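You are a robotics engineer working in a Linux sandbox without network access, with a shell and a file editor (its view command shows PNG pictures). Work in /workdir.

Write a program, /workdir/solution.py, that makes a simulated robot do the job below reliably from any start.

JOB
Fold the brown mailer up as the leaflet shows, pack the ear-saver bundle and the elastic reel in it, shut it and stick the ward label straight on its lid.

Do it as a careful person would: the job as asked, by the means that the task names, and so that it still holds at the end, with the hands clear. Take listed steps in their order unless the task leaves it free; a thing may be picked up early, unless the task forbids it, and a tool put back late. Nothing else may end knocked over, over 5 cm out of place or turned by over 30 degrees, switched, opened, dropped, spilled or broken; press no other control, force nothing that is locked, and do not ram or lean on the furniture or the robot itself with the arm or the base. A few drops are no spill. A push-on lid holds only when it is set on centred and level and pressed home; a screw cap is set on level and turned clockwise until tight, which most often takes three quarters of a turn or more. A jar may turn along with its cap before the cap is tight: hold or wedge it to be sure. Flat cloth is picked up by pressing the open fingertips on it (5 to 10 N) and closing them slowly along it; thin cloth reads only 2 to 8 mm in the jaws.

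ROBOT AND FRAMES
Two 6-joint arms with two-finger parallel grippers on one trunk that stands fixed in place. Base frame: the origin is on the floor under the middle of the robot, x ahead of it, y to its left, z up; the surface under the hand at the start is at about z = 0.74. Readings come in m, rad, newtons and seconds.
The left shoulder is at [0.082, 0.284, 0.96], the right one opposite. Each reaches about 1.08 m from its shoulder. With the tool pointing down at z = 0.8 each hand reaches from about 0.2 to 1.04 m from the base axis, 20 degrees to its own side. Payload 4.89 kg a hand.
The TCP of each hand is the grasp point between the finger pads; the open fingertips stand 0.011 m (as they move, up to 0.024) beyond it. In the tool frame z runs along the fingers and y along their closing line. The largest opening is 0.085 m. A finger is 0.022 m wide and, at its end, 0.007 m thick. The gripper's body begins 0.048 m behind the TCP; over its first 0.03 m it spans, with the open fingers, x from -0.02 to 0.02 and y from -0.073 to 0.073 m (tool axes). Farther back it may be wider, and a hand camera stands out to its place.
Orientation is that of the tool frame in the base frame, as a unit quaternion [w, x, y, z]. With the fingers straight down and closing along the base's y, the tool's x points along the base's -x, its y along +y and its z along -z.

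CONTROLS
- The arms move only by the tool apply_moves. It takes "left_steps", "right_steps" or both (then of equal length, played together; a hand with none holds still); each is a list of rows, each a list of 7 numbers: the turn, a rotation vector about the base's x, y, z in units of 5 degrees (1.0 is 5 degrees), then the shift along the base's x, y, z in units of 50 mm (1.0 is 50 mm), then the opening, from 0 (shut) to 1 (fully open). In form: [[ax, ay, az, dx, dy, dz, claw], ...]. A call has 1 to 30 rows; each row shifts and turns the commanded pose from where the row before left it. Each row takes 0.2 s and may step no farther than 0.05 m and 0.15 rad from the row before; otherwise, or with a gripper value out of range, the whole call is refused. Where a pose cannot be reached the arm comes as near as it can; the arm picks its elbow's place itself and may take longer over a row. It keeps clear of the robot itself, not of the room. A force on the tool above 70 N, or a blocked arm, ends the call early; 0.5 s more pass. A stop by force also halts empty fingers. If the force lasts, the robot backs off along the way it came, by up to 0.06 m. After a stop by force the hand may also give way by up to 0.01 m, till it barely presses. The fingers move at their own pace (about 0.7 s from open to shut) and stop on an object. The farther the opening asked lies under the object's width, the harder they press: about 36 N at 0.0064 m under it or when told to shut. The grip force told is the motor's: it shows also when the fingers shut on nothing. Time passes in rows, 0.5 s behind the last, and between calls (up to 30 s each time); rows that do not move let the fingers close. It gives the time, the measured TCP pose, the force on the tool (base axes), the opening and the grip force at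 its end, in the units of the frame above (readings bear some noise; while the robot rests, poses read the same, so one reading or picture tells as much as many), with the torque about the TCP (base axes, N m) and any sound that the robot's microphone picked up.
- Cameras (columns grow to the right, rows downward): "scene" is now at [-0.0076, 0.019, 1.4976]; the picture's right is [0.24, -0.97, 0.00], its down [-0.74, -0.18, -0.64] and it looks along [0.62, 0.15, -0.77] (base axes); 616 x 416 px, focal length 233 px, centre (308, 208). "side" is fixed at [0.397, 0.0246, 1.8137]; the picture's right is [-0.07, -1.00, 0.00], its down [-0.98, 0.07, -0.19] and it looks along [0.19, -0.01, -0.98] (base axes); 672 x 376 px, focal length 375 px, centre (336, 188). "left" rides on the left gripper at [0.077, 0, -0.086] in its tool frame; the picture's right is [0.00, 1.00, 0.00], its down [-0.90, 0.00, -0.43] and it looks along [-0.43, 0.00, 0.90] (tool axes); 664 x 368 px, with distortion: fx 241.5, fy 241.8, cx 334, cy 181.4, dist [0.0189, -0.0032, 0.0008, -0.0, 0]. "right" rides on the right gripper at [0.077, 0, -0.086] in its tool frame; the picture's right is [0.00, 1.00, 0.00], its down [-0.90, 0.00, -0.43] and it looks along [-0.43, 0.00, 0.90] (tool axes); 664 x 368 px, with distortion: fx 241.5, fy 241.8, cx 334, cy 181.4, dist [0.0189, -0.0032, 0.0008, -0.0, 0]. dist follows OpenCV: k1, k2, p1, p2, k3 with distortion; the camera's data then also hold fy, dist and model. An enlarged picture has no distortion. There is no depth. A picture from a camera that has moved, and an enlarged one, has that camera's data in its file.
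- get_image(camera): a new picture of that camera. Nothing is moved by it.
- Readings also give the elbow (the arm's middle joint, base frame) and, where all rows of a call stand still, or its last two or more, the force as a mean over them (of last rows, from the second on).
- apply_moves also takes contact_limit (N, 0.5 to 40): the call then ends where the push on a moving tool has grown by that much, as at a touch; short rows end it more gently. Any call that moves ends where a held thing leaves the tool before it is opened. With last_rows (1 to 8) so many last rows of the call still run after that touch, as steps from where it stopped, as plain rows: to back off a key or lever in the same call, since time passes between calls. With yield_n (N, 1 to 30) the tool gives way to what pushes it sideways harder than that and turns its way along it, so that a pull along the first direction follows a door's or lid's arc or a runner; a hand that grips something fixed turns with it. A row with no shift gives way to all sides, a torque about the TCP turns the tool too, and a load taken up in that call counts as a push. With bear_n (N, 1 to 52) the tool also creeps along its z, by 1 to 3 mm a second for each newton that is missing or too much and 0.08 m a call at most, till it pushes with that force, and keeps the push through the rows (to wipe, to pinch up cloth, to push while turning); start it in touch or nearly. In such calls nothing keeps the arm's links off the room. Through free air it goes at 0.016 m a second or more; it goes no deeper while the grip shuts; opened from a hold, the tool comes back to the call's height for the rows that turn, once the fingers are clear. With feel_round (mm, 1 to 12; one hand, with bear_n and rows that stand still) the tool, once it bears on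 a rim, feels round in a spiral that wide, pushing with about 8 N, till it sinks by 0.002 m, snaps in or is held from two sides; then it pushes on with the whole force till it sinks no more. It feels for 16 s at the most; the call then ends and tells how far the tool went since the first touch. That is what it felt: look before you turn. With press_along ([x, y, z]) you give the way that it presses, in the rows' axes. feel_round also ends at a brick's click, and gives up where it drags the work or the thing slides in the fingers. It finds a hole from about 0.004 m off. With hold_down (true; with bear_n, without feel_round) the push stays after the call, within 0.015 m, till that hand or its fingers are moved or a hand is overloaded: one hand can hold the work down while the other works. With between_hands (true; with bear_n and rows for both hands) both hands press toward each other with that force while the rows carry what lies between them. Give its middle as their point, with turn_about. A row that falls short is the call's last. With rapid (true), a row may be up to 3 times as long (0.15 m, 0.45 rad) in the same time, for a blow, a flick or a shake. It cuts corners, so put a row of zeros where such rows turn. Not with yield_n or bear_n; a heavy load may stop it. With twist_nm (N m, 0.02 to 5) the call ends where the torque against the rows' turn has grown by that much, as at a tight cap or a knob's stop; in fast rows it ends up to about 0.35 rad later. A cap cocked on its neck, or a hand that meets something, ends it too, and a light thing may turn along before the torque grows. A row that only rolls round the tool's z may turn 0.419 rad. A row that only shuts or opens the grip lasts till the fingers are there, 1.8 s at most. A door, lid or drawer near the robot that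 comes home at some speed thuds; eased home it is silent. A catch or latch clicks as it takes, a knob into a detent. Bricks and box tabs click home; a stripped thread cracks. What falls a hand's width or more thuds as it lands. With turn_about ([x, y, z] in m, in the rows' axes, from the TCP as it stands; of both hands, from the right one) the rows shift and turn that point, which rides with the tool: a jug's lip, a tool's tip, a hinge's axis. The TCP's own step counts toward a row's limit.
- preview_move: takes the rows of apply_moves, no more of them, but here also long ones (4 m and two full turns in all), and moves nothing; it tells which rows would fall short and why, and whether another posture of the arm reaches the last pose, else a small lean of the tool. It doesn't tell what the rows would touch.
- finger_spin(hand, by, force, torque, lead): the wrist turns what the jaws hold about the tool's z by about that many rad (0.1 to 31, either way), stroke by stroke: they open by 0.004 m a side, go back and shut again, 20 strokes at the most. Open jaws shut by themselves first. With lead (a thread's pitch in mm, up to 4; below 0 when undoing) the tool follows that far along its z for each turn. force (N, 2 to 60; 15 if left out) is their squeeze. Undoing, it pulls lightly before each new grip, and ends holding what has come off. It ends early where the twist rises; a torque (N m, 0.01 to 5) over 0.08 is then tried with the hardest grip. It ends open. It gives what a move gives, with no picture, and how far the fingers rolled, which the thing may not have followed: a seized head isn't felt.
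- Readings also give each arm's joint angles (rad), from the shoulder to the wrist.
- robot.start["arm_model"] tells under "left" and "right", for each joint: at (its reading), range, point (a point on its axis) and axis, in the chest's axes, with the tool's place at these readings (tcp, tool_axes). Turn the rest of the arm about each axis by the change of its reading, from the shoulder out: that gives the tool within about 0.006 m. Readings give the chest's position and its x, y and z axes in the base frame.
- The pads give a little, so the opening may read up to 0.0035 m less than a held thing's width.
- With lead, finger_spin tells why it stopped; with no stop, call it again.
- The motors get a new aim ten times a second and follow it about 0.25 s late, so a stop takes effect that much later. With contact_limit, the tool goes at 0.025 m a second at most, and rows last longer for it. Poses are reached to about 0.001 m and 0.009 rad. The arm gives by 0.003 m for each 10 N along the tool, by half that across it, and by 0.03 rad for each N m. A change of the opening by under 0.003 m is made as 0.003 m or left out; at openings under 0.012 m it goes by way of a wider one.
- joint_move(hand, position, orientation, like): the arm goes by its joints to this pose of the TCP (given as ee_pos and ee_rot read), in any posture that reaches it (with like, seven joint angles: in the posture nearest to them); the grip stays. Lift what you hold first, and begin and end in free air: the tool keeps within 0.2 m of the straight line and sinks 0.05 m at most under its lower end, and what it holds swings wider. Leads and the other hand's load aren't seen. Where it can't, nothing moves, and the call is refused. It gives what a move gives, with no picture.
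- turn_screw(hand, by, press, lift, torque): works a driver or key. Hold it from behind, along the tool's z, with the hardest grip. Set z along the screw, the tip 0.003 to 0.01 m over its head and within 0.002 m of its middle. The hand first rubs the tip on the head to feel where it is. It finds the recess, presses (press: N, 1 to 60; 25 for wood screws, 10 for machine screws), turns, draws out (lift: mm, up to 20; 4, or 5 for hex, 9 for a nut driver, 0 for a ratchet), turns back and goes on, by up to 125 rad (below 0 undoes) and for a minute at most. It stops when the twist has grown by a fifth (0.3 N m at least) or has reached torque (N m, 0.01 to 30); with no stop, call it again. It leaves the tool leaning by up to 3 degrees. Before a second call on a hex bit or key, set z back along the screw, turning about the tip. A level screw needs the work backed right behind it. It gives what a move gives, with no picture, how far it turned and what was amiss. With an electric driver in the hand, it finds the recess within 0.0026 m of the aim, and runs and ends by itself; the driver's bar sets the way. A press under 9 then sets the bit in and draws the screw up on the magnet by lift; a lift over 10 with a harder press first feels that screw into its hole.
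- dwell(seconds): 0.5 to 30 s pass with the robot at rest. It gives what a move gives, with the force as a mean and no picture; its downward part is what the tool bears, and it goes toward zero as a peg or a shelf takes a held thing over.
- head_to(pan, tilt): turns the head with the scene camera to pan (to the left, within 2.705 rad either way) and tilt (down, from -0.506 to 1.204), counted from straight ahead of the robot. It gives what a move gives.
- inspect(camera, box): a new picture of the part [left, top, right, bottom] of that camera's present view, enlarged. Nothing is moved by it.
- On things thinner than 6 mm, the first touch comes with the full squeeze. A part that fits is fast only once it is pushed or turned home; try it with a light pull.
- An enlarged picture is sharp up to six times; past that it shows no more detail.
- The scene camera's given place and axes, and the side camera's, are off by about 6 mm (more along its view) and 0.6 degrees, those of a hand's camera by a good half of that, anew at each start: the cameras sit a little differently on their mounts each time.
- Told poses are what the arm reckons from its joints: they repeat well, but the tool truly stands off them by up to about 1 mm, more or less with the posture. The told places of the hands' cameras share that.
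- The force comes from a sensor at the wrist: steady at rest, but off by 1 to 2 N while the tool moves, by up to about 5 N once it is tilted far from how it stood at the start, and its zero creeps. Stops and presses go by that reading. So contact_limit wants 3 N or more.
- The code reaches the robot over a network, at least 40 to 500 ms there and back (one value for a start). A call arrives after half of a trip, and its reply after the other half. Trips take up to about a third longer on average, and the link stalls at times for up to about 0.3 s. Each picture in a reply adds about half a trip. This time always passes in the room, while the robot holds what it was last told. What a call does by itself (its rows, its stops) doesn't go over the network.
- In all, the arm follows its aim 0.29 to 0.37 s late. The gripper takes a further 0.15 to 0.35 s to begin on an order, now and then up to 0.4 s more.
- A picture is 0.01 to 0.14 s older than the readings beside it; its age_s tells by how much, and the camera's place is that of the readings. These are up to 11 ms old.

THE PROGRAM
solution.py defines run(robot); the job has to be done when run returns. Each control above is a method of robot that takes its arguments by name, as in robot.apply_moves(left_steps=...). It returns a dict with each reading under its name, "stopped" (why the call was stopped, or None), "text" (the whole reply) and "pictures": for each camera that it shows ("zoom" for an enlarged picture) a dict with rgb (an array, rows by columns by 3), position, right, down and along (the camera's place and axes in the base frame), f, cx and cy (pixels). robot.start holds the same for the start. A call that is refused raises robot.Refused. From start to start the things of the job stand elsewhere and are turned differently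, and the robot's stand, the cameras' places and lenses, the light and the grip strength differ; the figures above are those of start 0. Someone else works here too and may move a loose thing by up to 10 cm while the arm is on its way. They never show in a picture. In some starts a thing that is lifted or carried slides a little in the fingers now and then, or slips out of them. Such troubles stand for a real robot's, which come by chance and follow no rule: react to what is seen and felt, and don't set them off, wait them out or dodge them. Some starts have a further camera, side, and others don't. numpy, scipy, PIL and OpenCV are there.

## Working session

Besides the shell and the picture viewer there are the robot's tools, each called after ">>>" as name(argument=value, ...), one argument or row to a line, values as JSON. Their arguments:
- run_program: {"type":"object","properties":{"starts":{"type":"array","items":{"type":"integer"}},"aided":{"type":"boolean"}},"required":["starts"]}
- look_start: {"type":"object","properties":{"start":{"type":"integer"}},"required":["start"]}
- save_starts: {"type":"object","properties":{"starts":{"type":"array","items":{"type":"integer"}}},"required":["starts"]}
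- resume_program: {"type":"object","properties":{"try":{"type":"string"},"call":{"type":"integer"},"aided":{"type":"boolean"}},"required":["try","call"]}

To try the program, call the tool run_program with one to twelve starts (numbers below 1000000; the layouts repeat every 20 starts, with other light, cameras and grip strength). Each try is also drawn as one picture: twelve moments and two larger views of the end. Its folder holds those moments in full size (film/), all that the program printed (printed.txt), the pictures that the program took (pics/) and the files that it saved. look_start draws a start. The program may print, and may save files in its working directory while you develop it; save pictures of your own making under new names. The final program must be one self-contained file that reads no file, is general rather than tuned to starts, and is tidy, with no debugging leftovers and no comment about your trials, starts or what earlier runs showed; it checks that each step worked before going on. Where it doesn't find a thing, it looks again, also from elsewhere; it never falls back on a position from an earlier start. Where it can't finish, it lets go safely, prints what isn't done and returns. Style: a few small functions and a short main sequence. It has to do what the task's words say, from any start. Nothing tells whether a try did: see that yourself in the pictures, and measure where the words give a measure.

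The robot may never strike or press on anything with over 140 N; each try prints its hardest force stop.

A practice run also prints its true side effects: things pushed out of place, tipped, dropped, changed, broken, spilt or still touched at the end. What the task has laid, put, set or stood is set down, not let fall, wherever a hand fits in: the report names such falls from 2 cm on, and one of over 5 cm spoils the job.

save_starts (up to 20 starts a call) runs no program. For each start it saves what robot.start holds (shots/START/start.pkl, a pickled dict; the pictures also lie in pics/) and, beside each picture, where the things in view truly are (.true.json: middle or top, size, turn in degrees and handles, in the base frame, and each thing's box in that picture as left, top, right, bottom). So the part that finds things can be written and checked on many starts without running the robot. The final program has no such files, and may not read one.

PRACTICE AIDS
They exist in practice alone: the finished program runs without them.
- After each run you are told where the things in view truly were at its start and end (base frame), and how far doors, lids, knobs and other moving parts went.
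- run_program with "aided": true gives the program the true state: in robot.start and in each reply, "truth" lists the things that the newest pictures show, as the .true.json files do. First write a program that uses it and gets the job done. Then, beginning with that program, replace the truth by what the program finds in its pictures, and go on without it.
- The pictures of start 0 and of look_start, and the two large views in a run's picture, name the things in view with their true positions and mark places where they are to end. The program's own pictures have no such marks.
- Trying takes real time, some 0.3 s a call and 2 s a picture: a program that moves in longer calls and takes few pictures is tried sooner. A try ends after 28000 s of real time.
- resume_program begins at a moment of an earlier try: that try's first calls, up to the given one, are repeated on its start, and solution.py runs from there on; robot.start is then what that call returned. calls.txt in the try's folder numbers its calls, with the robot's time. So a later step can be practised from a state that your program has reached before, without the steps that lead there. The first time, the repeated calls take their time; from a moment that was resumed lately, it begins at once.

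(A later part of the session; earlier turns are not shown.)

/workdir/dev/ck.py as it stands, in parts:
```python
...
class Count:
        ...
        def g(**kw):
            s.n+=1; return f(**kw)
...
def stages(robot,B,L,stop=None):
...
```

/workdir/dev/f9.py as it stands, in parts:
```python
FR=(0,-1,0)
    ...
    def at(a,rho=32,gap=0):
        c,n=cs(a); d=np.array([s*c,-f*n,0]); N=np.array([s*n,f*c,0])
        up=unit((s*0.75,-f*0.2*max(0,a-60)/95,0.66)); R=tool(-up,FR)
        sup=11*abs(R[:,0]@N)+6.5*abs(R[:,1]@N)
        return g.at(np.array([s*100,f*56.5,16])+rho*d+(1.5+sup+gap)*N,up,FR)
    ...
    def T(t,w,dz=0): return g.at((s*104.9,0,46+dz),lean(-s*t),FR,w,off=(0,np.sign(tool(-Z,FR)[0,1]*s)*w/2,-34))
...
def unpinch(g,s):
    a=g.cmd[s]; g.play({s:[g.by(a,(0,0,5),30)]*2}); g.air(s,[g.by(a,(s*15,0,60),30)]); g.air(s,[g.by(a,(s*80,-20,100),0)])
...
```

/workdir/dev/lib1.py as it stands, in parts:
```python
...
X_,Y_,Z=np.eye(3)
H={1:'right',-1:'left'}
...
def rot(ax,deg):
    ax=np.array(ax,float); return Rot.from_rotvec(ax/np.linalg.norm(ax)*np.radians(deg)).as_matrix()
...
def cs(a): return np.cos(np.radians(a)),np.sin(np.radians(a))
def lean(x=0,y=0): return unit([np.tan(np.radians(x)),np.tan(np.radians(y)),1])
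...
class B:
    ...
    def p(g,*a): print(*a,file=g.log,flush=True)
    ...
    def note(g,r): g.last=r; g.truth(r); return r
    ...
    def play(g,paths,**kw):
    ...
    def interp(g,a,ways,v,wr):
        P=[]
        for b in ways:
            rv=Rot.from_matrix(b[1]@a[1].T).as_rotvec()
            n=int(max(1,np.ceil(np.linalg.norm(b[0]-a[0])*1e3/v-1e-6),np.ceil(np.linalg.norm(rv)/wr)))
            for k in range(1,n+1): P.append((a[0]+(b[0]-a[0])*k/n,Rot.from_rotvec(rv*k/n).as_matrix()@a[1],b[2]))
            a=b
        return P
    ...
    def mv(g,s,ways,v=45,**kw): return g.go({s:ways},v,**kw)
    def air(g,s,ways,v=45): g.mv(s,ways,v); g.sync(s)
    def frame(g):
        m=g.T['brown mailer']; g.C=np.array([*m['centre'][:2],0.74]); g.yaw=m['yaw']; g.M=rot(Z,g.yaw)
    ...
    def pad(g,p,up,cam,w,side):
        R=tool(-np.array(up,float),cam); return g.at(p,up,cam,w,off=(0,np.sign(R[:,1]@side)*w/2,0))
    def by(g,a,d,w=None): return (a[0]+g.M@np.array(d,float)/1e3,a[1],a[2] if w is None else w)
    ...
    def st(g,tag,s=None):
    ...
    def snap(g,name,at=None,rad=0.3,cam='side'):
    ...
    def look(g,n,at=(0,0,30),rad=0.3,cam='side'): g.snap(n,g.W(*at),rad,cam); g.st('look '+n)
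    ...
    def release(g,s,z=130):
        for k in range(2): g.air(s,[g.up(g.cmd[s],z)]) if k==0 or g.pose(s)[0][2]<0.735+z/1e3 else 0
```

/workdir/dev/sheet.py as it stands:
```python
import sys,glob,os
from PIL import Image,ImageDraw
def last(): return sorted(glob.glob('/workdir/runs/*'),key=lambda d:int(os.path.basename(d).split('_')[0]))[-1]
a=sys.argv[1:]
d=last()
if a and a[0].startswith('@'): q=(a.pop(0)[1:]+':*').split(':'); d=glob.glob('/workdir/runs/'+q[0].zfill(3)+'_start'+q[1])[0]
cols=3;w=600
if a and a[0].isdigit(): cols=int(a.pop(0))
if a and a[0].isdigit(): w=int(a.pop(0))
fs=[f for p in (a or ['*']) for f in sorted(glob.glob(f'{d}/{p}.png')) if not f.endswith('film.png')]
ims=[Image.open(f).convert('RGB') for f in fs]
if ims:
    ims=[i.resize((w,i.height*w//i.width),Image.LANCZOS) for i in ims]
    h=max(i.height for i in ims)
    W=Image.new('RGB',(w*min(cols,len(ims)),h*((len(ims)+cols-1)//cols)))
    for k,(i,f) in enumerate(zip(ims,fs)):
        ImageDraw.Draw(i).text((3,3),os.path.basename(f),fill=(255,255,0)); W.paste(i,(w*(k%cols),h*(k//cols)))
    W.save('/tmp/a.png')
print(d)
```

```bash
cd /workdir; ls runs/033_start174 runs/033_start174/film; tail -20 runs/033_start174/log.txt | cut -c1-250; cat shots/14/pics/000_side.true.json | head -c 3000
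```

```text
runs/033_start174:
calls.txt
ck_earsR.pkl
ck_sideL.pkl
ck_sideR.pkl
ck_un.pkl
d.png
d1.png
e3-1.png
e31.png
film
film.png
log.txt
pics
printed.txt
solution.py

runs/033_start174/film:
00_142s.png
01_152s.png
02_162s.png
03_171s.png
04_181s.png
05_194s.png
06_194s.png
07_206s.png
08_219s.png
09_233s.png
10_246s.png
11_251s.png
look d  bw=88 fw=90 lbe=90 lfe=90 liw=94 low=90 lwt=87 box(0 0 1 0 0)
look d1  lbe=90 lfe=90 liw=94 low=90 lwt=87 rbe=80 box(0 1 2 0 0)
right front ear 82.4 unseen
right back ear 79.8 
== earsR call 97 t=215.9 wall=289
under tip[217.5 -17.2 21.9] e[-0.7 -0.3 -0.1] F[2.1 -0.6 -1.1] w0 O[-2.4 -1.1 12.6] bw=88 fw=90 lbe=90 lfe=90 liw=94 low=90 lwt=87 riw=7 row=14 rwt=8 box(-1 -0 2 0 0)
90 tip[110.4 -0.2 113.4] e[0.1 -0.2 -0.1] F[1.8 -0.4 -0.9] w0 O[-1.6 -1.1 12.3] lbe=90 lfe=90 liw=94 low=90 lwt=87 rbe=89 riw=6 row=84 rwt=6 box(-0 -1 2 0 0)
right outer wall 84.2 
top90 tip[62.2 -0.2 67.1] e[-0.8 -0.2 1.1] F[0.1 0.8 2.3] w0 O[-0.9 -0.8 11.9] lbe=90 lfe=90 liw=94 low=90 lwt=87 rbe=90 rfe=90 riw=12 row=90 rwt=78 box(-0 -1 1 0 0)
open tip[97.6 -0.2 66.4] e[-1.4 -0.2 0.1] F[-0.1 -0.0 1.0] w73 O[-2.0 -0.7 14.3] lbe=90 lfe=90 liw=94 low=90 lwt=87 rbe=88 rfe=88 riw=9 row=76 rwt=94 box(-0 -1 1 0 0)
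down tip[95.2 -0.2 48.7] e[-1.8 -0.1 2.4] F[-0.3 -1.1 5.6] w69 O[-0.4 0.0 12.1] lbe=90 lfe=90 liw=94 low=90 lwt=87 rbe=88 rfe=89 riw=69 row=80 rwt=54 box(-0 -1 1 0 0)
STOP stopped in row 9 (right hand): the held thing left the tool; the commanded pose is now the
in tip[97.6 -0.3 11.4] e[0.0 0.0 0.0] F[-0.2 -0.4 0.0] w14 O[-0.2 0.0 1.9] lbe=90 lfe=90 liw=94 low=90 lwt=87 rbe=90 rfe=90 riw=104 row=90 rwt=75 box(-0 -1 2 0 0)
t9 tip[102.8 -0.2 12.1] e[-0.7 -0.2 0.7] F[-3.7 0.2 1.2] w14 O[2.9 0.6 -0.4] lbe=90 lfe=90 liw=94 low=90 lwt=87 rbe=90 rfe=90 riw=103 row=90 rwt=77 box(0 0 2 0 0)
t13 tip[104.3 0.7 12.7] e[-1.2 0.7 1.4] F[-4.0 -0.6 3.8] w17 O[3.7 0.8 -0.5] lbe=90 lfe=90 liw=94 low=90 lwt=87 rbe=90 rfe=90 riw=102 row=90 rwt=78 box(0 0 2 0 0)
t17 tip[105.3 0.2 13.7] e[-2.1 0.2 2.3] F[-5.9 -0.4 5.6] w20 O[3.6 1.0 -0.8] lbe=90 lfe=90 liw=94 low=90 lwt=87 rbe=90 rfe=90 riw=101 row=90 rwt=80 box(1 -0 2 0 0) heard: click, click
look e31  lbe=90 lfe=90 liw=94 low=90 lwt=87 rbe=90 rfe=90 riw=100 row=90 rwt=80 box(-0 -1 2 0 0)
seat tip[100.0 0.2 65.8] e[-0.1 0.3 7.8] F[0.1 -5.2 18.9] w0 O[0.5 1.8 -0.1] lbe=90 lfe=90 liw=94 low=90 lwt=87 rbe=90 rfe=90 riw=94 row=90 rwt=86 box(-0 -1 2 0 0)
seated tip[100.1 0.2 75.5] e[0.0 0.2 -0.5] F[-0.3 -0.8 0.0] w30 O[-0.3 0.6 0.2] lbe=90 lfe=90 liw=94 low=90 lwt=87 rbe=90 rfe=90 riw=94 row=90 rwt=86 box(-1 -0 2 0 0)
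== sideR call 114 t=250.5 wall=421
{"time_s": 0.0, "things": [{"name": "brown mailer", "centre": [0.561, -0.001, 0.741], "size": [0.206, 0.113, 0.003], "yaw": -65.0, "tilt": 0, "foot_top_z": [0.74, 0.743], "box": [251, 210, 326, 265]}, {"name": "ear-saver bundle", "centre": [0.587, 0.301, 0.749], "size": [0.14, 0.028, 0.019], "yaw": 50.0, "tilt": 0, "foot_top_z": [0.74, 0.759], "box": [189, 137, 214, 193]}, {"name": "brown mailer inside", "top": [0.564, 0.001, 0.743], "size": [0.162, 0.086], "yaw": -65.0}, {"name": "elastic reel", "centre": [0.515, 0.365, 0.749], "size": [0.054, 0.054, 0.019], "yaw": -49.0, "tilt": 0, "foot_top_z": [0.74, 0.759], "box": [148, 163, 173, 187]}, {"name": "ward label", "centre": [0.782, -0.295, 0.815], "size": [0.076, 0.07, 0.0], "yaw": -75.0, "tilt": 0, "foot_top_z": [0.815, 0.816], "box": [450, 195, 491, 234]}, {"name": "small stock carton", "centre": [0.7, 0.544, 0.785], "size": [0.16, 0.11, 0.09], "yaw": -45.0, "tilt": 0, "foot_top_z": [0.74, 0.83], "box": [107, 43, 188, 111]}, {"name": "brown mailer right front ear", "centre": [0.534, -0.15, 0.741], "handles": [[0.546, -0.166, 0.741]], "moves": "turns", "axis": [-0.91, -0.42, 0.0], "pivot": [0.522, -0.128, 0.741], "now": -0.0, "shut_open": [90.0, 0.0]}, {"name": "brown mailer right outer wall", "centre": [0.617, -0.123, 0.741], "moves": "turns", "axis": [-0.91, -0.42, 0.0], "pivot": [0.604, -0.094, 0.741], "now": -0.0, "shut_open": [90.0, 0.0]}, {"name": "brown mailer right wall top", "centre": [0.632, -0.155, 0.741], "moves": "turns", "axis": [-0.91, -0.42, 0.0], "pivot": [0.63, -0.152, 0.741], "now": 0.0, "shut_open": [90.0, 0.0]}, {"name": "brown mailer right inner wall", "centre": [0.646, -0.186, 0.741], "handles": [[0.656, -0.207, 0.741]], "moves": "turns", "axis": [-0.91, -0.42, 0.0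], "pivot": [0.633, -0.158, 0.741], "now": 0.0, "shut_open": [90.0, 0.0], "box": [401, 229, 408, 237]}, {"name": "brown mailer left lid wing", "centre": [0.671, 0.177, 0.741], "handles": [[0.672, 0.203, 0.741]], "moves": "turns", "axis": [0.91, 0.42, 0.0], "pivot": [0.679, 0.155, 0.741], "now": 0.0, "shut_open": [90.0, 0.0], "box": [251, 147, 277, 185]}, {"name": "brown mailer front wall", "centre": [0.481, -0.037, 0.741], "moves": "turns", "axis": [-0.42, 0.91, 0.0], "pivot": [0.509, -0.024, 0.741], "now": 0.0, "shut_open": [90.0, 0.0], "box": [246, 258, 309, 293]}, {"name": "leaflet", "centre": [0.918, 0.241, 0.873], "size": [0.42, 0.193, 0.265], "yaw": -44.0, "tilt": 0, "foot_top_z": [0.74, 1.005], "box": [187, 0, 387, 128]}, {"name": "brown mailer right back ear", "centre": [0.692, -0.078, 0.741], "handles": [[0.696, -0.097, 0.741]], "moves": "turns", "axis": [-0.91, -0.42, 0.0], "pivot": [0.683, -0.054, 0.741], "now": 0.0, "shut_open": [90.0, 0.0]}, {"name": "brown mailer left back ear", "centre": [0.587, 0.149, 0.741], "handles": [[0.576, 0.165, 0.741]], "moves": "turns", "axis": [0.91, 0.42, 0.0], "pivot": [0.6, 0.127, 0.741], "now": 0.0, "shut_open": [90.0, 0.0], "box": [240, 185, 266, 209]}, {"name": "br
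```

View /workdir/shots/14/pics/000_side.png

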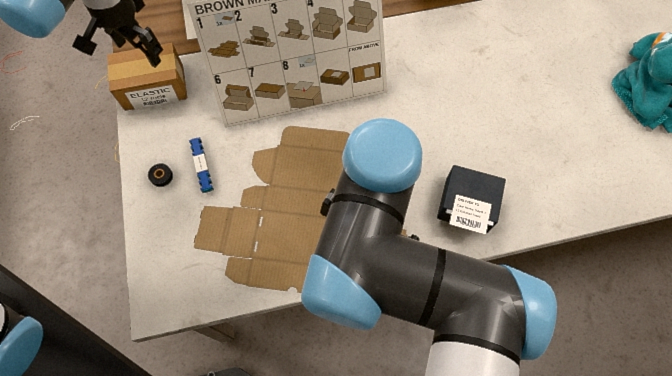

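```bash
cd /workdir/dev
sed '/^def run/,$d' f9.py > fold.py
cat > g1.py <<'E'
def carry(g,s,name,w0,grip,axis,place,up,cam,wr):
    g.snap('',g.T[name]['centre'],0.06); t=g.T[name]; c=(np.array(t['centre'])-g.C)@g.M*1e3
    d=np.array([*cs(t['yaw']-g.yaw),0]) if axis else np.array(cam,float); d=d*np.sign(d@cam)
    wi=t['size'][1]*1e3
    a=g.at((c[0],c[1],grip),Z,d,wi); a=(a[0],a[1],w0)
    g.air(s,[g.up(g.cmd[s],250,w0),g.up(a,250),g.up(a,60),a]); g.play({s:[(a[0],a[1],wi-8)]*3}); g.st('grip',s)
    b=g.at(place,up,cam,wi); b=(b[0],b[1],wi-8)
    g.air(s,[g.up(g.cmd[s],260),g.by(g.up(b,260),(0,-25,0)),g.by(g.up(b,110),(0,-15,0)),g.by(b,(0,0,25))]); g.st('over',s)
    g.mv(s,[b],8); g.st('down',s); g.play({s:[g.by(b,(0,0,0),wr)]*2}); g.air(s,[g.by(b,(0,0,60),wr),g.by(b,(0,-25,130),wr)])
    g.look('p'+name[:3],(0,0,30),0.15); g.p(name,np.round((np.array(g.T[name]['centre'])-g.C)@g.M*1e3),g.T[name]['yaw']-g.yaw,g.T[name]['tilt'])
def pack(g):
    unpinch(g,-1); g.air(1,[g.at((130,0,150),Z,FR,30),g.at((280,-60,200),Z,FR,30)]); g.look('p0',(0,0,30),0.2); g.frame()
    carry(g,-1,'ear-saver bundle',60,10,True,(0,-29,17),lean(0,6),(-1,0,0),37)
    carry(g,-1,'elastic reel',80,5,False,(0,20,8),lean(0,-6),FR,64)
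def pinch_wall(g,s,x):
    P=lambda z,w:g.at((x,-56.5,z),lean(s*14,-4),(s,0,0),w)
    g.air(s,[g.by(P(150,22),(0,-30,0)),P(85,22),P(36,22)]); g.play({s:[P(36,3),P(36,0),P(36,0)]}); g.mv(s,[g.by(g.cmd[s],(0,0,-6))],4); g.st('pinch',s)
def wing(g,s):
    up=lean(s*55); cam=(s,0,0)
    def P(x,y,w): return g.pad((s*(x+6.3),y,121),up,cam,w,-Y_)
    def A(b,gap=0):
        c,k=cs(b); return P(92+38*c+1.5*k,56.5-38*k+1.5*c+6.5+gap,0)
    g.air(s,[g.by(A(0),(s*70,-60,60)),g.by(A(0),(s*55,22,15)),A(0,20)])
    g.mv(s,[A(b) for b in(0,12,25,38,52,66,80)],10); g.st('w80',s)
    g.play({s:[P(100,26,w) for w in(12,24,36,46,46)]})
    g.play({s:[P(x,y,y2-y) for x,y,y2 in((92,26,72),(85,27,70),(78,28,68),(72,31,66),(67,35,63),(63,40,61),(61,46,60),(60,50,59),(60,53,57),(60,54,56),(60,54,56))]}); g.st('w180',s)
def unwing(g,s):
    a=g.cmd[s]; g.play({s:[g.by(a,(0,-w/2+8,0),w) for w in(16,30,44)]+[g.by(a,(s*20,-16,8),48),g.by(a,(s*45,-16,20),48)]}); g.air(s,[g.by(a,(s*90,-40,50),0)])
def wings(g):
    g.frame(); g.air(-1,[g.at((-200,-60,200),lean(-30),(-1,-1,0))]); pinch_wall(g,1,0); wing(g,-1); unpinch(g,1); wing(g,1); g.note(g.r.dwell(seconds=8)); g.look('w',(0,30,100),0.2)
    unwing(g,-1); g.look('w1',(0,30,100),0.2)
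def vee(g,s,a,f,s1=36,slack=0,t=0):
    ca,ka=cs(a); cf,kf=cs(a+f); corner=np.array([56.5-109.5*ka,63+109.5*ca])
    p1=corner+s1*np.array([-kf,cf])+1.5*np.array([cf,kf]); ct,kt=cs(t); e=np.array([ct,kt]); n=np.array([ca,ka])
    w=((corner-p1)@n+1.5)/(e@n)+slack
    return g.pad((0,*p1),lean(s*8,-t),(s,0,0),w,-Y_)
def tuck(g,s=-1):
    def P(y,z,w): return g.pad((0,y,z),lean(s*8),(s,0,0),w,-Y_)
    def A(f,gap=0):
        c,k=cs(f); return P(56.5-40*k+1.5*c+6.5+gap,172.5+40*c+1.5*k+1.5,0)
    g.air(s,[g.at((s*150,0,270),lean(s*20),(s,0,0)),g.by(A(0,20),(0,0,50)),A(0,20)])
    g.mv(s,[A(f) for f in(0,12,25,38,52,66,78)],10); g.st('t80',s)
    g.play({s:[P(23,184,w) for w in(12,24,36,48,48)]})
    g.mv(s,[vee(g,s,0,f,slack=k) for f,k in((88,10),(98,7),(106,4),(112,0))],6); g.st('t112',s); g.look('t',(0,30,100),0.2)
def shut(g,s=-1):
    unwing(g,-s); g.look('s0',(0,30,100),0.2)
    a=g.at((-s*109,5,66),lean(-s*14),(-s,0,0)); g.air(-s,[g.by(a,(-s*40,-20,50)),g.by(a,(0,0,8))]); g.mv(-s,[g.by(a,(0,0,-9))],5); g.st('hold',-s)
    for As in((8,16,24),(32,40),(48,55),(61,66)):
        g.mv(s,[vee(g,s,a,np.interp(a,(0,50),(112,117)),t=np.interp(a,(20,66),(0,15))) for a in As],10); g.st('a%d'%a if 0 else 'a%d'%As[-1],s)
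    g.look('s1',(0,0,80),0.15)
    b=g.cmd[s]; g.air(s,[g.by(b,(0,-6,8),b[2]+10),g.by(b,(0,-5,50),b[2]+10)]); g.look('s2',(0,0,80),0.15)
    P=lambda y,z:g.at((0,y,z),lean(s*8),(s,0,0))
    g.air(s,[P(-10,150),P(-10,125)]); g.mv(s,[P(-25,95),P(-35,75),P(-36,66),P(-36,60)],8); g.st('home',s)
    g.note(g.r.dwell(seconds=5)); g.air(s,[P(-36,100),g.at((s*150,-60,160),Z,(s,0,0))]); g.look('s3',(0,0,60),0.15)
    g.release(-s,150); g.note(g.r.dwell(seconds=5)); g.look('s4',(0,0,60),0.15)
def run(robot):
    stages(robot,B,[('sideR',None),('pack',pack),('wings',wings),('tuck',tuck),('shut',shut)])
E
./mk lib1.py ck.py fold.py g1.py
```

```text
(no output)
```

>>> resume_program(
  try="033_start174",
  call=114,
  aided=true,
)

```text
start 174: the program ran to its end; ended at 284 s after 15 calls; force stops 1, the hardest at 70 N; side effects: none; picture: runs/034_start174/film.png
truly, at the start (base frame, m): brown mailer middle [0.561, -0.001, 0.741], turned -65.0 degrees; ear-saver bundle middle [0.587, 0.301, 0.749], turned 50.0 degrees; brown mailer inside top [0.564, 0.001, 0.743], turned -65.0 degrees; elastic reel middle [0.515, 0.365, 0.749], turned -49.0 degrees; ward label middle [0.782, -0.295, 0.815], turned -75.0 degrees; small stock carton middle [0.7, 0.544, 0.785], turned -45.0 degrees; brown mailer right front ear middle [0.534, -0.15, 0.741], turned to -0.0 degrees (shut 90.0, open 0.0); brown mailer right outer wall middle [0.617, -0.123, 0.741], turned to -0.0 degrees (shut 90.0, open 0.0); brown mailer right wall top middle [0.632, -0.155, 0.741], turned to 0.0 degrees (shut 90.0, open 0.0); brown mailer right inner wall middle [0.646, -0.186, 0.741], turned to 0.0 degrees (shut 90.0, open 0.0); brown mailer front wall middle [0.481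, -0.037, 0.741], turned to 0.0 degrees (shut 90.0, open 0.0); brown mailer right back ear middle [0.692, -0.078, 0.741], turned to 0.0 degrees (shut 90.0, open 0.0); leaflet middle [0.918, 0.241, 0.873], turned -44.0 degrees; brown mailer left lid wing middle [0.671, 0.177, 0.741], turned to 0.0 degrees (shut 90.0, open 0.0); brown mailer back wall middle [0.641, 0.036, 0.741], turned to -0.0 degrees (shut 90.0, open 0.0); brown mailer left back ear middle [0.587, 0.149, 0.741], turned to 0.0 degrees (shut 90.0, open 0.0)
truly, at the end (base frame, m): brown mailer middle [0.557, -0.002, 0.741], turned -63.0 degrees; ear-saver bundle middle [0.532, -0.016, 0.752], turned 117.0 degrees; brown mailer inside top [0.561, -0.001, 0.743], turned -63.0 degrees; elastic reel middle [0.568, 0.291, 0.749], turned -49.0 degrees; ward label middle [0.782, -0.295, 0.815], turned -75.0 degrees; brown mailer right lid wing middle [0.661, -0.079, 0.86], turned to 0.1 degrees (shut 90.0, open 0.0); brown mailer right wall top middle [0.603, -0.092, 0.805], turned to 85.8 degrees (shut 90.0, open 0.0); small stock carton middle [0.7, 0.544, 0.785], turned -45.0 degrees; brown mailer left lid wing middle [0.557, 0.127, 0.86], turned to 0.5 degrees (shut 90.0, open 0.0); brown mailer right outer wall middle [0.604, -0.095, 0.773], turned to 89.6 degrees (shut 90.0, open 0.0); brown mailer left back ear middle [0.541, 0.101, 0.772], turned to 89.5 degrees (shut 90.0, open 0.0); brown mailer right inner wall middle [0.601, -0.088, 0.774], turned to 93.5 degrees (shut 90.0, open 0.0); label feeder middle [0.828, -0.283, 0.777], turned -75.0 degrees; brown mailer left outer wall middle [0.511, 0.09, 0.773], turned to 89.6 degrees (shut 90.0, open 0.0); brown mailer right back ear middle [0.631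, -0.077, 0.772], turned to 89.5 degrees (shut 90.0, open 0.0); brown mailer left wall top middle [0.512, 0.087, 0.805], turned to 85.6 degrees (shut 90.0, open 0.0)
truly, parts that move: brown mailer right front ear turns from 90 (shut) to 0 (open) degrees: -0 at the start, -0.1 to 160.7 on the way, 89.5 at the end; brown mailer right outer wall turns from 90 (shut) to 0 (open) degrees: -0 at the start, -0 to 90.4 on the way, 89.6 at the end; brown mailer right wall top turns from 90 (shut) to 0 (open) degrees: 0 at the start, 0 to 93.6 on the way, 85.8 at the end; brown mailer right inner wall turns from 90 (shut) to 0 (open) degrees: 0 at the start, 0 to 104.5 on the way, 93.5 at the end; brown mailer front wall turns from 90 (shut) to 0 (open) degrees: 0 at the start, 0 to 90.2 on the way, 89.5 at the end; brown mailer right back ear turns from 90 (shut) to 0 (open) degrees: 0 at the start, -31.2 to 155.6 on the way, 89.5 at the end; brown mailer left lid wing turns from 90 (shut) to 0 (open) degrees: 0 at the start, 0 to 0.6 on the way, 0.5 at the end; brown mailer back wall turns from 90 (shut) to 0 (open) degrees: -0 at the start, -0 to 89 on the way, 89 at the end
```

```bash
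cd /workdir; dev/lg | sed -E 's/ (lbe|lfe|rbe|rfe|liw|riw|low|row|lwt|rwt)=(8[5-9]|9[0-5])//g'; python dev/sheet.py 3 440 'p?' 'p???' 'w*' t 's?'
```

```text
## 034_start174
look p0  bw=89 fw=90 box(-1 -0 1 0 0)
grip tip[-257.3 160.4 9.6] F[0.1 0.8 0.3] w28 O[0.1 -0.2 0.2] box(0 0 1 0 0)
over tip[-0.7 -28.7 41.9] F[-0.3 0.5 -0.2] w28 O[-0.5 -0.5 -0.3] bw=89 fw=90 box(0 0 1 0 0)
down tip[0.2 -28.8 16.9] F[0.1 0.6 -0.3] w28 O[-0.3 -0.3 0.3] bw=89 fw=90 box(0 0 1 0 0)
look pear  bw=89 fw=90 box(-0 -4 1 0 0)
ear-saver bundle [  1. -33.  12.] 180.0 0
STOP stopped in row 20 (left hand): the force on the tool passed its limit at 70 N (the reading
in play if 'passed its limit' in r['stopped']: raise Short() ^^^^^^^^^^^^^ <run_path>.Short
/workdir/runs/034_start174
```

```bash
cd /workdir/dev; python - <<'E'
s=open('g1.py').read()
old=s[s.index("    g.snap('',g.T[name]['centre'],0.06)"):s.index("    b=g.at(place")]
new='''    for h in(250,110,60,60):
        g.snap('h%s%d'%(name[:3],h) if h<250 else '',cam=H[s] if h<250 else 'side'); t=g.T[name]; c=(np.array(t['centre'])-g.C)@g.M*1e3; g.p(h,c)
        d=np.array([*cs(t['yaw']-g.yaw),0]) if axis else np.array(cam,float); d=d*np.sign(d@cam)
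        wi=t['size'][1]*1e3
        a=g.at((c[0],c[1],grip),Z,d,wi); a=(a[0],a[1],w0)
        g.air(s,([g.up(g.cmd[s],250,w0)] if h==250 else [])+[g.up(a,h)])
    g.mv(s,[a],20); g.play({s:[(a[0],a[1],wi-8)]*3}); g.st('grip',s)
'''
s=s.replace(old,new).replace("(0,-29,17),lean(0,6),(-1,0,0),37","(0,-25,19),lean(0,6),(-1,0,0),35").replace("(0,20,8)","(0,22,8)")
open('g1.py','w').write(s)
E
./mk lib1.py ck.py fold.py g1.py
cat > lq <<'E'
#!/bin/bash
/workdir/dev/lg "$@" | sed -E 's/ (lbe|lfe|rbe|rfe|liw|riw|low|row|lwt|rwt|bw|fw)=(8[5-9]|9[0-5])\b//g'
E
chmod +x lq
```

```text
(no output)
```

>>> resume_program(
  try="033_start174",
  call=114,
  aided=true,
)

```text
start 174: the program ran to its end; ended at 418 s after 84 calls; force stops 0; side effects: none; picture: runs/035_start174/film.png
truly, at the start (base frame, m): brown mailer middle [0.561, -0.001, 0.741], turned -65.0 degrees; ear-saver bundle middle [0.587, 0.301, 0.749], turned 50.0 degrees; brown mailer inside top [0.564, 0.001, 0.743], turned -65.0 degrees; elastic reel middle [0.515, 0.365, 0.749], turned -49.0 degrees; ward label middle [0.782, -0.295, 0.815], turned -75.0 degrees; small stock carton middle [0.7, 0.544, 0.785], turned -45.0 degrees; brown mailer right front ear middle [0.534, -0.15, 0.741], turned to -0.0 degrees (shut 90.0, open 0.0); brown mailer right outer wall middle [0.617, -0.123, 0.741], turned to -0.0 degrees (shut 90.0, open 0.0); brown mailer right wall top middle [0.632, -0.155, 0.741], turned to 0.0 degrees (shut 90.0, open 0.0); brown mailer right inner wall middle [0.646, -0.186, 0.741], turned to 0.0 degrees (shut 90.0, open 0.0); brown mailer front wall middle [0.481, -0.037, 0.741], turned to 0.0 degrees (shut 90.0, open 0.0); brown mailer right back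 ear middle [0.692, -0.078, 0.741], turned to 0.0 degrees (shut 90.0, open 0.0); leaflet middle [0.918, 0.241, 0.873], turned -44.0 degrees; brown mailer left lid wing middle [0.671, 0.177, 0.741], turned to 0.0 degrees (shut 90.0, open 0.0); brown mailer back wall middle [0.641, 0.036, 0.741], turned to -0.0 degrees (shut 90.0, open 0.0); brown mailer left back ear middle [0.587, 0.149, 0.741], turned to 0.0 degrees (shut 90.0, open 0.0)
truly, at the end (base frame, m): brown mailer middle [0.584, 0.007, 0.741], turned -67.0 degrees; ear-saver bundle middle [0.56, -0.002, 0.752], turned 112.0 degrees; elastic reel middle [0.605, 0.017, 0.752], turned -58.0 degrees; ward label middle [0.782, -0.295, 0.815], turned -75.0 degrees; brown mailer right wall top middle [0.623, -0.085, 0.805], turned to 85.6 degrees (shut 90.0, open 0.0); brown mailer right lid wing middle [0.616, -0.073, 0.791], turned to 103.2 degrees (shut 90.0, open 0.0); brown mailer right inner wall middle [0.621, -0.082, 0.774], turned to 93.7 degrees (shut 90.0, open 0.0); brown mailer right outer wall middle [0.624, -0.088, 0.773], turned to 89.6 degrees (shut 90.0, open 0.0); brown mailer right front ear middle [0.593, -0.098, 0.772], turned to 89.5 degrees (shut 90.0, open 0.0); brown mailer lid middle [0.586, 0.008, 0.813], turned to 81.7 degrees (shut 90.0, open 0.0); brown mailer left wall top middle [0.545, 0.099, 0.805], turned to 84.6 degrees (shut 90.0, open 0.0); brown mailer tuck flap middle [0.535, -0.013, 0.793], turned to 96.3 degrees (shut 90.0, open 0.0); brown mailer left front ear middle [0.516, 0.087, 0.772], turned to 89.5 degrees (shut 90.0, open 0.0); brown mailer left lid wing middle [0.549, 0.087, 0.791], turned to 103.2 degrees (shut 90.0, open 0.0); brown mailer front wall middle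 [0.531, -0.015, 0.773], turned to 89.3 degrees (shut 90.0, open 0.0); brown mailer back wall middle [0.636, 0.029, 0.773], turned to 89.5 degrees (shut 90.0, open 0.0)
truly, parts that move: brown mailer right front ear turns from 90 (shut) to 0 (open) degrees: -0 at the start, -0 to 89.6 on the way, 89.5 at the end; brown mailer right outer wall turns from 90 (shut) to 0 (open) degrees: -0 at the start, -0 to 90 on the way, 89.6 at the end; brown mailer right wall top turns from 90 (shut) to 0 (open) degrees: 0 at the start, 0 to 85.8 on the way, 85.6 at the end; brown mailer right inner wall turns from 90 (shut) to 0 (open) degrees: 0 at the start, 0 to 93.7 on the way, 93.7 at the end; brown mailer front wall turns from 90 (shut) to 0 (open) degrees: 0 at the start, 0 to 91.2 on the way, 89.3 at the end; brown mailer right back ear turns from 90 (shut) to 0 (open) degrees: 0 at the start, 0 to 89.5 on the way, 89.5 at the end; brown mailer left lid wing turns from 90 (shut) to 0 (open) degrees: 0 at the start, 0 to 172 on the way, 103.2 at the end; brown mailer back wall turns from 90 (shut) to 0 (open) degrees: -0 at the start, -0 to 91.2 on the way, 89.5 at the end
```

```bash
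cd /workdir; dev/lq; python dev/sheet.py 3 440 'pela' 'w*' t 's?'
```

```text
## 035_start174
look p0  box(-1 -0 1 0 0)
250 [-256.3892  159.8173    9.    ]
110 [-256.3892  159.8173    9.    ]
60 [-256.3892  159.8173    9.    ]
60 [-256.3892  159.8173    9.    ]
grip tip[-255.9 159.6 9.5] F[0.1 0.6 0.6] w28 O[0.3 0.1 -0.3] box(0 0 1 0 0)
over tip[0.8 -25.3 43.4] F[0.1 0.3 -0.7] w28 O[-0.4 -0.1 -0.6] box(0 0 1 0 0)
down tip[-0.6 -25.5 19.1] F[-0.1 0.5 -0.4] w28 O[-0.6 -0.3 -0.4] box(0 0 1 0 0)
look pear  box(0 0 1 0 0)
ear-saver bundle [ -1. -25.  12.] 180.0 0
250 [-346.1009  124.7202    9.    ]
110 [-346.1009  124.7202    9.    ]
60 [-346.1009  124.7202    9.    ]
60 [-256.088   140.5843    9.    ]
grip tip[-255.7 140.7 4.9] F[-0.0 0.4 0.3] w54 O[-0.1 -0.1 -0.1] box(0 0 1 0 0)
over tip[0.1 22.6 33.1] F[0.2 0.2 0.7] w54 O[0.2 -0.4 -0.5] l=-1 box(0 0 4 0 2)
down tip[0.4 22.4 10.4] F[-0.8 1.5 6.5] w54 O[0.1 -0.4 -0.5] l=-5 box(0 2 1 0 0)
look pela  l=-2 box(0 4 1 0 0)
elastic reel [-0. 24. 12.] 11.0 0
== pack call 150 t=311.2 wall=150
pinch tip[0.1 -56.2 35.4] F[0.2 -3.9 15.5] w3 O[0.1 1.0 0.7] box(0 2 4 0 3)
w80 tip[-107.6 25.4 121.0] F[-4.1 2.9 0.5] w0 O[0.7 -3.0 13.1] llw=63 box(1 3 7 0 5)
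w180 tip[-66.9 55.4 121.5] F[-5.5 3.9 2.2] w6 O[3.9 -1.1 13.0] llw=172 l=-2 box(3 3 3 -1 2)
w80 tip[107.4 25.7 121.1] F[4.4 2.3 -0.6] w0 O[-2.6 -0.2 1.5] llw=172 l=-2 rlw=82 box(1 -2 3 -1 1)
w180 tip[67.4 55.5 121.3] F[6.7 -0.1 -0.1] w8 O[-4.7 1.4 1.4] llw=172 l=-1 rlw=172 box(3 1 4 0 1)
look w  llw=172 l=-1 rlw=172 box(3 1 4 0 1)
look w1  llw=104 l=-1 rlw=172 box(0 1 3 -1 1)
== wings call 171 t=364.9 wall=366
t80 tip[-0.8 25.1 186.3] F[-1.0 4.1 5.2] w0 O[1.2 -3.3 -0.3] llw=104 l=1 rlw=172 tf=72 box(3 -0 1 1 0)
t112 tip[-0.1 40.7 164.0] F[-0.5 3.9 7.5] w36 O[2.6 -1.5 0.1] llw=104 rlw=172 tf=110 box(2 2 2 -1 0)
look t  llw=104 rlw=172 tf=110 box(2 2 2 -1 0)
== tuck call 177 t=376.3 wall=415
look s0  llw=104 l=5 rlw=104 tf=108 box(3 8 1 2 0)
hold tip[109.0 5.4 64.6] F[-0.3 -4.8 19.3] w0 O[0.0 0.3 3.4] llw=103 l=5 rlw=104 tf=108 box(3 8 1 2 0)
a24 tip[0.1 5.1 140.5] F[1.5 0.6 7.1] w37 O[-0.5 -3.4 18.0] llw=103 l=26 rlw=103 tf=107 box(3 8 1 2 0)
a40 tip[0.2 -10.6 120.9] F[1.1 -0.3 7.3] w43 O[-0.5 -2.5 17.7] llw=103 l=41 rlw=103 tf=105 box(3 8 1 2 0)
a55 tip[0.4 -18.5 98.5] F[-0.3 -2.9 8.1] w47 O[-0.4 -1.4 17.1] llw=103 l=57 rlw=103 tf=105 box(3 8 1 2 0)
a66 tip[0.1 -18.6 89.2] F[-2.6 -3.3 22.6] w57 O[0.3 -1.4 16.9] llw=103 l=60 rlw=103 tf=102 box(3 8 1 1 0)
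look s1  llw=103 l=60 rlw=103 tf=102 box(3 8 1 1 0)
look s2  llw=103 l=42 rlw=103 tf=78 box(3 8 1 1 0)
STOP stopped in row 7 (left hand): the held thing left the tool; the commanded pose is now the 
home tip[-0.0 -28.7 83.8] F[-0.1 0.3 0.7] w0 O[1.3 0.3 2.0] llw=103 l=82 rlw=103 tf=96 box(4 19 1 -4 0)
look s3  l=82 rlw=103 tf=96 box(4 19 1 -4 0)
look s4  llw=103 l=82 rlw=103 tf=96 box(4 19 1 -4 0)
== shut call 198 t=418.1 wall=569
/workdir/runs/035_start174
```

View /tmp/a.png

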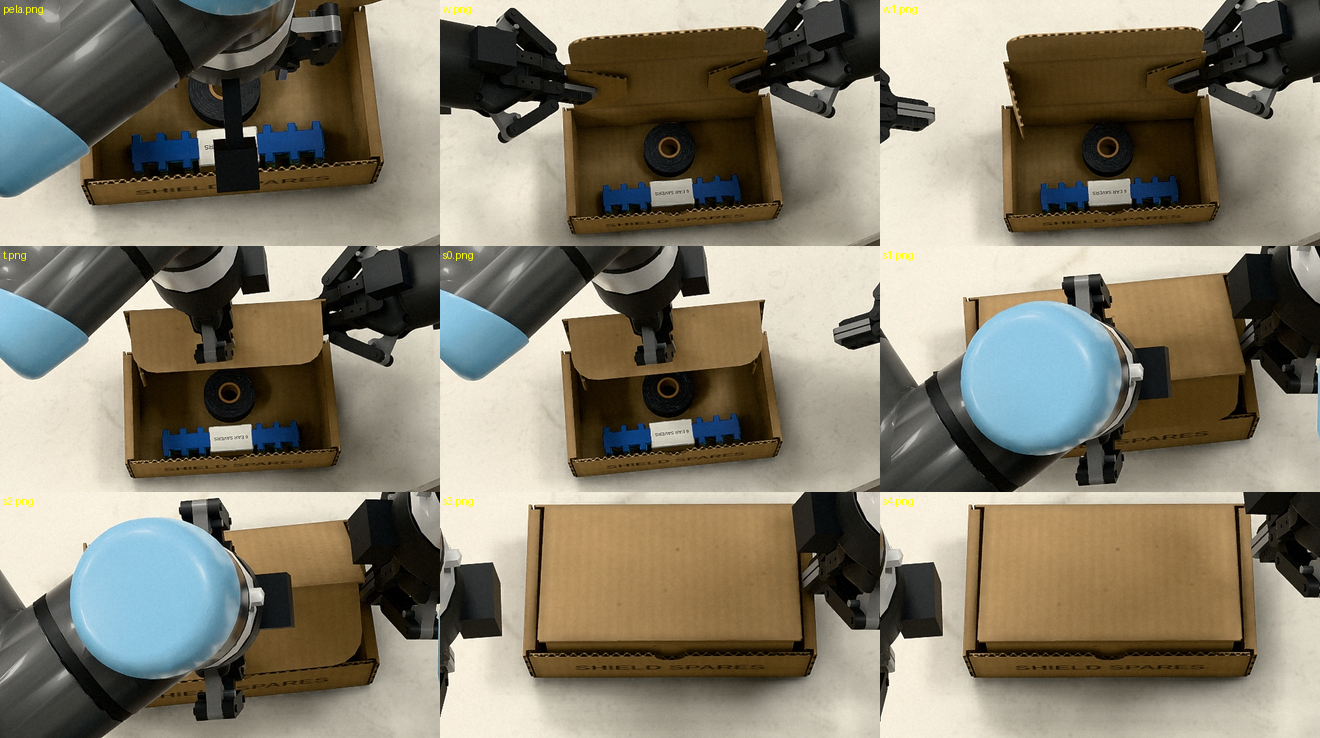

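```bash
cd /workdir/dev
sed '/^def run/,$d' g1.py > g1b.py
cat > g2.py <<'E'
def home(g,s=-1):
    g.look('',(0,0,60),0.15); g.frame(); P=lambda y,z:g.at((0,y,z),Z,FR)
    g.air(s,[P(-38,130),P(-38,84)])
    for z in(70,66,63,60,57): g.mv(s,[P(-38,z)],5); g.st('z%d'%z,s)
    g.air(s,[P(-38,100),g.at((-200,-60,180),Z,FR)]); g.note(g.r.dwell(seconds=10)); g.look('h',(0,0,60),0.15)
def lab(g,tag):
    t=g.T['ward label']; g.p(tag,'label',np.round((np.array(t['centre'])-g.C)@g.M*1e3),t['yaw']-g.yaw,t['tilt'],t['foot_top_z'],'ward label' in g.seen)
def fetch(g,s=1):
    C,M=g.C,g.M; t=g.T['ward label']; g.C=np.array([*t['centre'][:2],0.74]); g.M=rot(Z,t['yaw'])
    up=lean(0,-60); P=lambda y,z,w:g.at((0,y,z),up,(s,0,0),w)
    g.air(s,[g.up(g.cmd[s],200),g.at((0,-90,170),Z,(s,0,0),24),P(-90,130,24)]); g.snap('l0',cam=H[s])
    g.air(s,[P(-55,77,24)]); g.snap('l1',cam=H[s]); g.mv(s,[P(-20,75.5,24)],8); g.st('in',s)
    g.play({s:[P(-20,75.5,w) for w in(12,0,0,0)]}); g.st('grip',s); g.snap('l2',cam=H[s]); g.look('l3',(0,0,75),0.1); lab(g,'grip')
    for y,z in((-24,84),(-30,95),(-40,115),(-60,150)):
        g.mv(s,[P(y,z,0)],6); g.st('pull',s); g.snap('l4_%03d'%z,cam=H[s]); lab(g,z)
    g.look('l5',(0,-30,130),0.1); g.C,g.M=C,M
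def run(robot):
    stages(robot,B,[('shut',None),('home',home),('fetch',fetch)])
E
./mk lib1.py ck.py fold.py g1b.py g2.py
```

```text
(no output)
```

>>> resume_program(
  try="035_start174",
  call=198,
  aided=true,
)

```text
start 174: the program ran to its end; ended at 466 s after 29 calls; force stops 0; side effects: sp label feed tipped; sp label is still touched; picture: runs/036_start174/film.png
truly, at the start (base frame, m): brown mailer middle [0.561, -0.001, 0.741], turned -65.0 degrees; ear-saver bundle middle [0.587, 0.301, 0.749], turned 50.0 degrees; brown mailer inside top [0.564, 0.001, 0.743], turned -65.0 degrees; elastic reel middle [0.515, 0.365, 0.749], turned -49.0 degrees; ward label middle [0.782, -0.295, 0.815], turned -75.0 degrees; small stock carton middle [0.7, 0.544, 0.785], turned -45.0 degrees; brown mailer right front ear middle [0.534, -0.15, 0.741], turned to -0.0 degrees (shut 90.0, open 0.0); brown mailer right outer wall middle [0.617, -0.123, 0.741], turned to -0.0 degrees (shut 90.0, open 0.0); brown mailer right wall top middle [0.632, -0.155, 0.741], turned to 0.0 degrees (shut 90.0, open 0.0); brown mailer right inner wall middle [0.646, -0.186, 0.741], turned to 0.0 degrees (shut 90.0, open 0.0); brown mailer front wall middle [0.481, -0.037, 0.741], turned to 0.0 degrees (shut 90.0, open 0.0); brown mailer right back ear middle [0.692, -0.078, 0.741], turned to 0.0 degrees (shut 90.0, open 0.0); leaflet middle [0.918, 0.241, 0.873], turned -44.0 degrees; brown mailer left lid wing middle [0.671, 0.177, 0.741], turned to 0.0 degrees (shut 90.0, open 0.0); brown mailer back wall middle [0.641, 0.036, 0.741], turned to -0.0 degrees (shut 90.0, open 0.0); brown mailer left back ear middle [0.587, 0.149, 0.741], turned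 to 0.0 degrees (shut 90.0, open 0.0)
truly, at the end (base frame, m): brown mailer middle [0.584, 0.007, 0.741], turned -67.0 degrees; ear-saver bundle middle [0.56, -0.001, 0.752], turned 112.0 degrees; brown mailer inside top [0.588, 0.009, 0.743], turned -67.0 degrees; elastic reel middle [0.606, 0.017, 0.752], turned -58.0 degrees; ward label middle [0.735, -0.307, 0.872], turned -75.0 degrees; label feeder middle [0.724, -0.31, 0.812], turned -75.0 degrees; brown mailer left wall top middle [0.546, 0.1, 0.805], turned to 84.6 degrees (shut 90.0, open 0.0); brown mailer left front ear middle [0.516, 0.087, 0.772], turned to 89.5 degrees (shut 90.0, open 0.0); brown mailer left outer wall middle [0.544, 0.103, 0.773], turned to 89.6 degrees (shut 90.0, open 0.0); brown mailer left inner wall middle [0.547, 0.096, 0.774], turned to 94.7 degrees (shut 90.0, open 0.0); brown mailer lid middle [0.585, 0.007, 0.802], turned to 91.5 degrees (shut 90.0, open 0.0); brown mailer right wall top middle [0.623, -0.085, 0.805], turned to 85.6 degrees (shut 90.0, open 0.0); brown mailer front wall middle [0.532, -0.015, 0.773], turned to 89.4 degrees (shut 90.0, open 0.0); brown mailer tuck flap middle [0.535, -0.014, 0.772], turned to 88.1 degrees (shut 90.0, open 0.0); brown mailer right outer wall middle [0.624, -0.088, 0.773], turned to 89.6 degrees (shut 90.0, open 0.0); brown mailer right inner wall middle [0.622, -0.082, 0.774], turned to 93.7 degrees (shut 90.0, open 0.0)
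truly, parts that move: brown mailer right front ear turns from 90 (shut) to 0 (open) degrees: -0 at the start, -0 to 89.6 on the way, 89.5 at the end; brown mailer right outer wall turns from 90 (shut) to 0 (open) degrees: -0 at the start, -0 to 90 on the way, 89.6 at the end; brown mailer right wall top turns from 90 (shut) to 0 (open) degrees: 0 at the start, 0 to 85.8 on the way, 85.6 at the end; brown mailer right inner wall turns from 90 (shut) to 0 (open) degrees: 0 at the start, 0 to 93.7 on the way, 93.7 at the end; brown mailer front wall turns from 90 (shut) to 0 (open) degrees: 0 at the start, 0 to 91.2 on the way, 89.4 at the end; brown mailer right back ear turns from 90 (shut) to 0 (open) degrees: 0 at the start, 0 to 89.6 on the way, 89.5 at the end; brown mailer left lid wing turns from 90 (shut) to 0 (open) degrees: 0 at the start, 0 to 172 on the way, 103.2 at the end; brown mailer back wall turns from 90 (shut) to 0 (open) degrees: -0 at the start, -0 to 91.2 on the way, 90.9 at the end
```

```bash
cd /workdir; dev/lq; python dev/sheet.py 3 440 'h' 'l[0-3]' 'l4*' l5
```

```text
## 036_start174
look   llw=103 l=82 rlw=103 tf=96 box(4 19 1 -4 0)
z70 tip[-0.2 -38.6 71.1] F[-0.4 0.2 2.3] w0 O[0.6 -0.2 0.1] llw=103 l=88 rlw=103 tf=92 box(0 0 1 0 0)
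z66 tip[-0.0 -38.6 67.3] F[0.1 0.6 2.2] w0 O[0.5 -0.0 0.1] llw=103 l=89 rlw=103 tf=90 box(0 0 1 0 0)
z63 tip[-0.4 -38.5 64.4] F[-0.0 -0.1 2.1] w0 O[0.6 0.1 0.0] llw=103 l=91 rlw=103 tf=88 box(0 0 1 0 0)
z60 tip[-0.1 -39.2 62.3] F[-1.1 -1.0 5.3] w0 O[0.5 0.1 0.1] llw=103 l=92 rlw=103 tf=88 box(0 0 1 0 0)
z57 tip[-0.2 -38.9 62.1] F[-1.3 -3.3 11.8] w0 O[0.6 0.1 0.1] llw=103 l=92 rlw=103 tf=88 box(0 0 1 0 0)
look h  l=92 rlw=103 tf=88 box(0 0 1 0 0)
== home call 209 t=443.6 wall=67
in tip[-0.0 -20.3 75.5] F[-0.2 2.7 1.0] w24 O[-0.1 1.1 0.4] llw=103 l=92 box(-343 -113 1 0 0)
grip tip[0.1 -18.6 79.3] F[-0.7 6.6 8.9] w0 O[-0.3 1.0 0.2] llw=103 l=92 box(-343 -113 1 0 0)
look l3  l=92 tf=88 box(-343 -113 1 0 0)
grip label [ 0.  0. 81.] -8.0 0 [0.815, 0.827] True
pull tip[0.2 -21.0 79.5] F[-2.3 12.6 -7.9] w0 O[-0.3 1.2 0.3] l=92 tf=88 box(-343 -113 1 0 0)
84 label [-1. -3. 81.] -8.0 0 [0.815, 0.828] True
pull tip[0.3 -29.6 89.6] F[-0.5 8.1 -13.9] w0 O[-0.2 1.1 0.1] l=92 tf=88 box(-343 -113 1 0 0)
95 label [  0. -11.  90.] -8.0 5 [0.822, 0.839] True
pull tip[0.3 -39.6 110.2] F[-1.2 7.7 -14.1] w0 O[-0.2 0.9 0.2] l=92 tf=88 box(-343 -113 1 0 0)
115 label [ -1. -22. 106.] -8.0 17 [0.833, 0.859] True
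pull tip[0.1 -60.7 147.0] F[-1.2 1.9 -20.9] w0 O[-0.1 1.1 0.3] l=92 tf=88 box(-343 -113 1 0 0)
150 label [ -1. -45. 134.] -8.0 52 [0.846, 0.902] True
look l5  l=92 tf=88 box(-343 -113 1 0 0)
== fetch call 227 t=465.9 wall=150
/workdir/runs/036_start174
```

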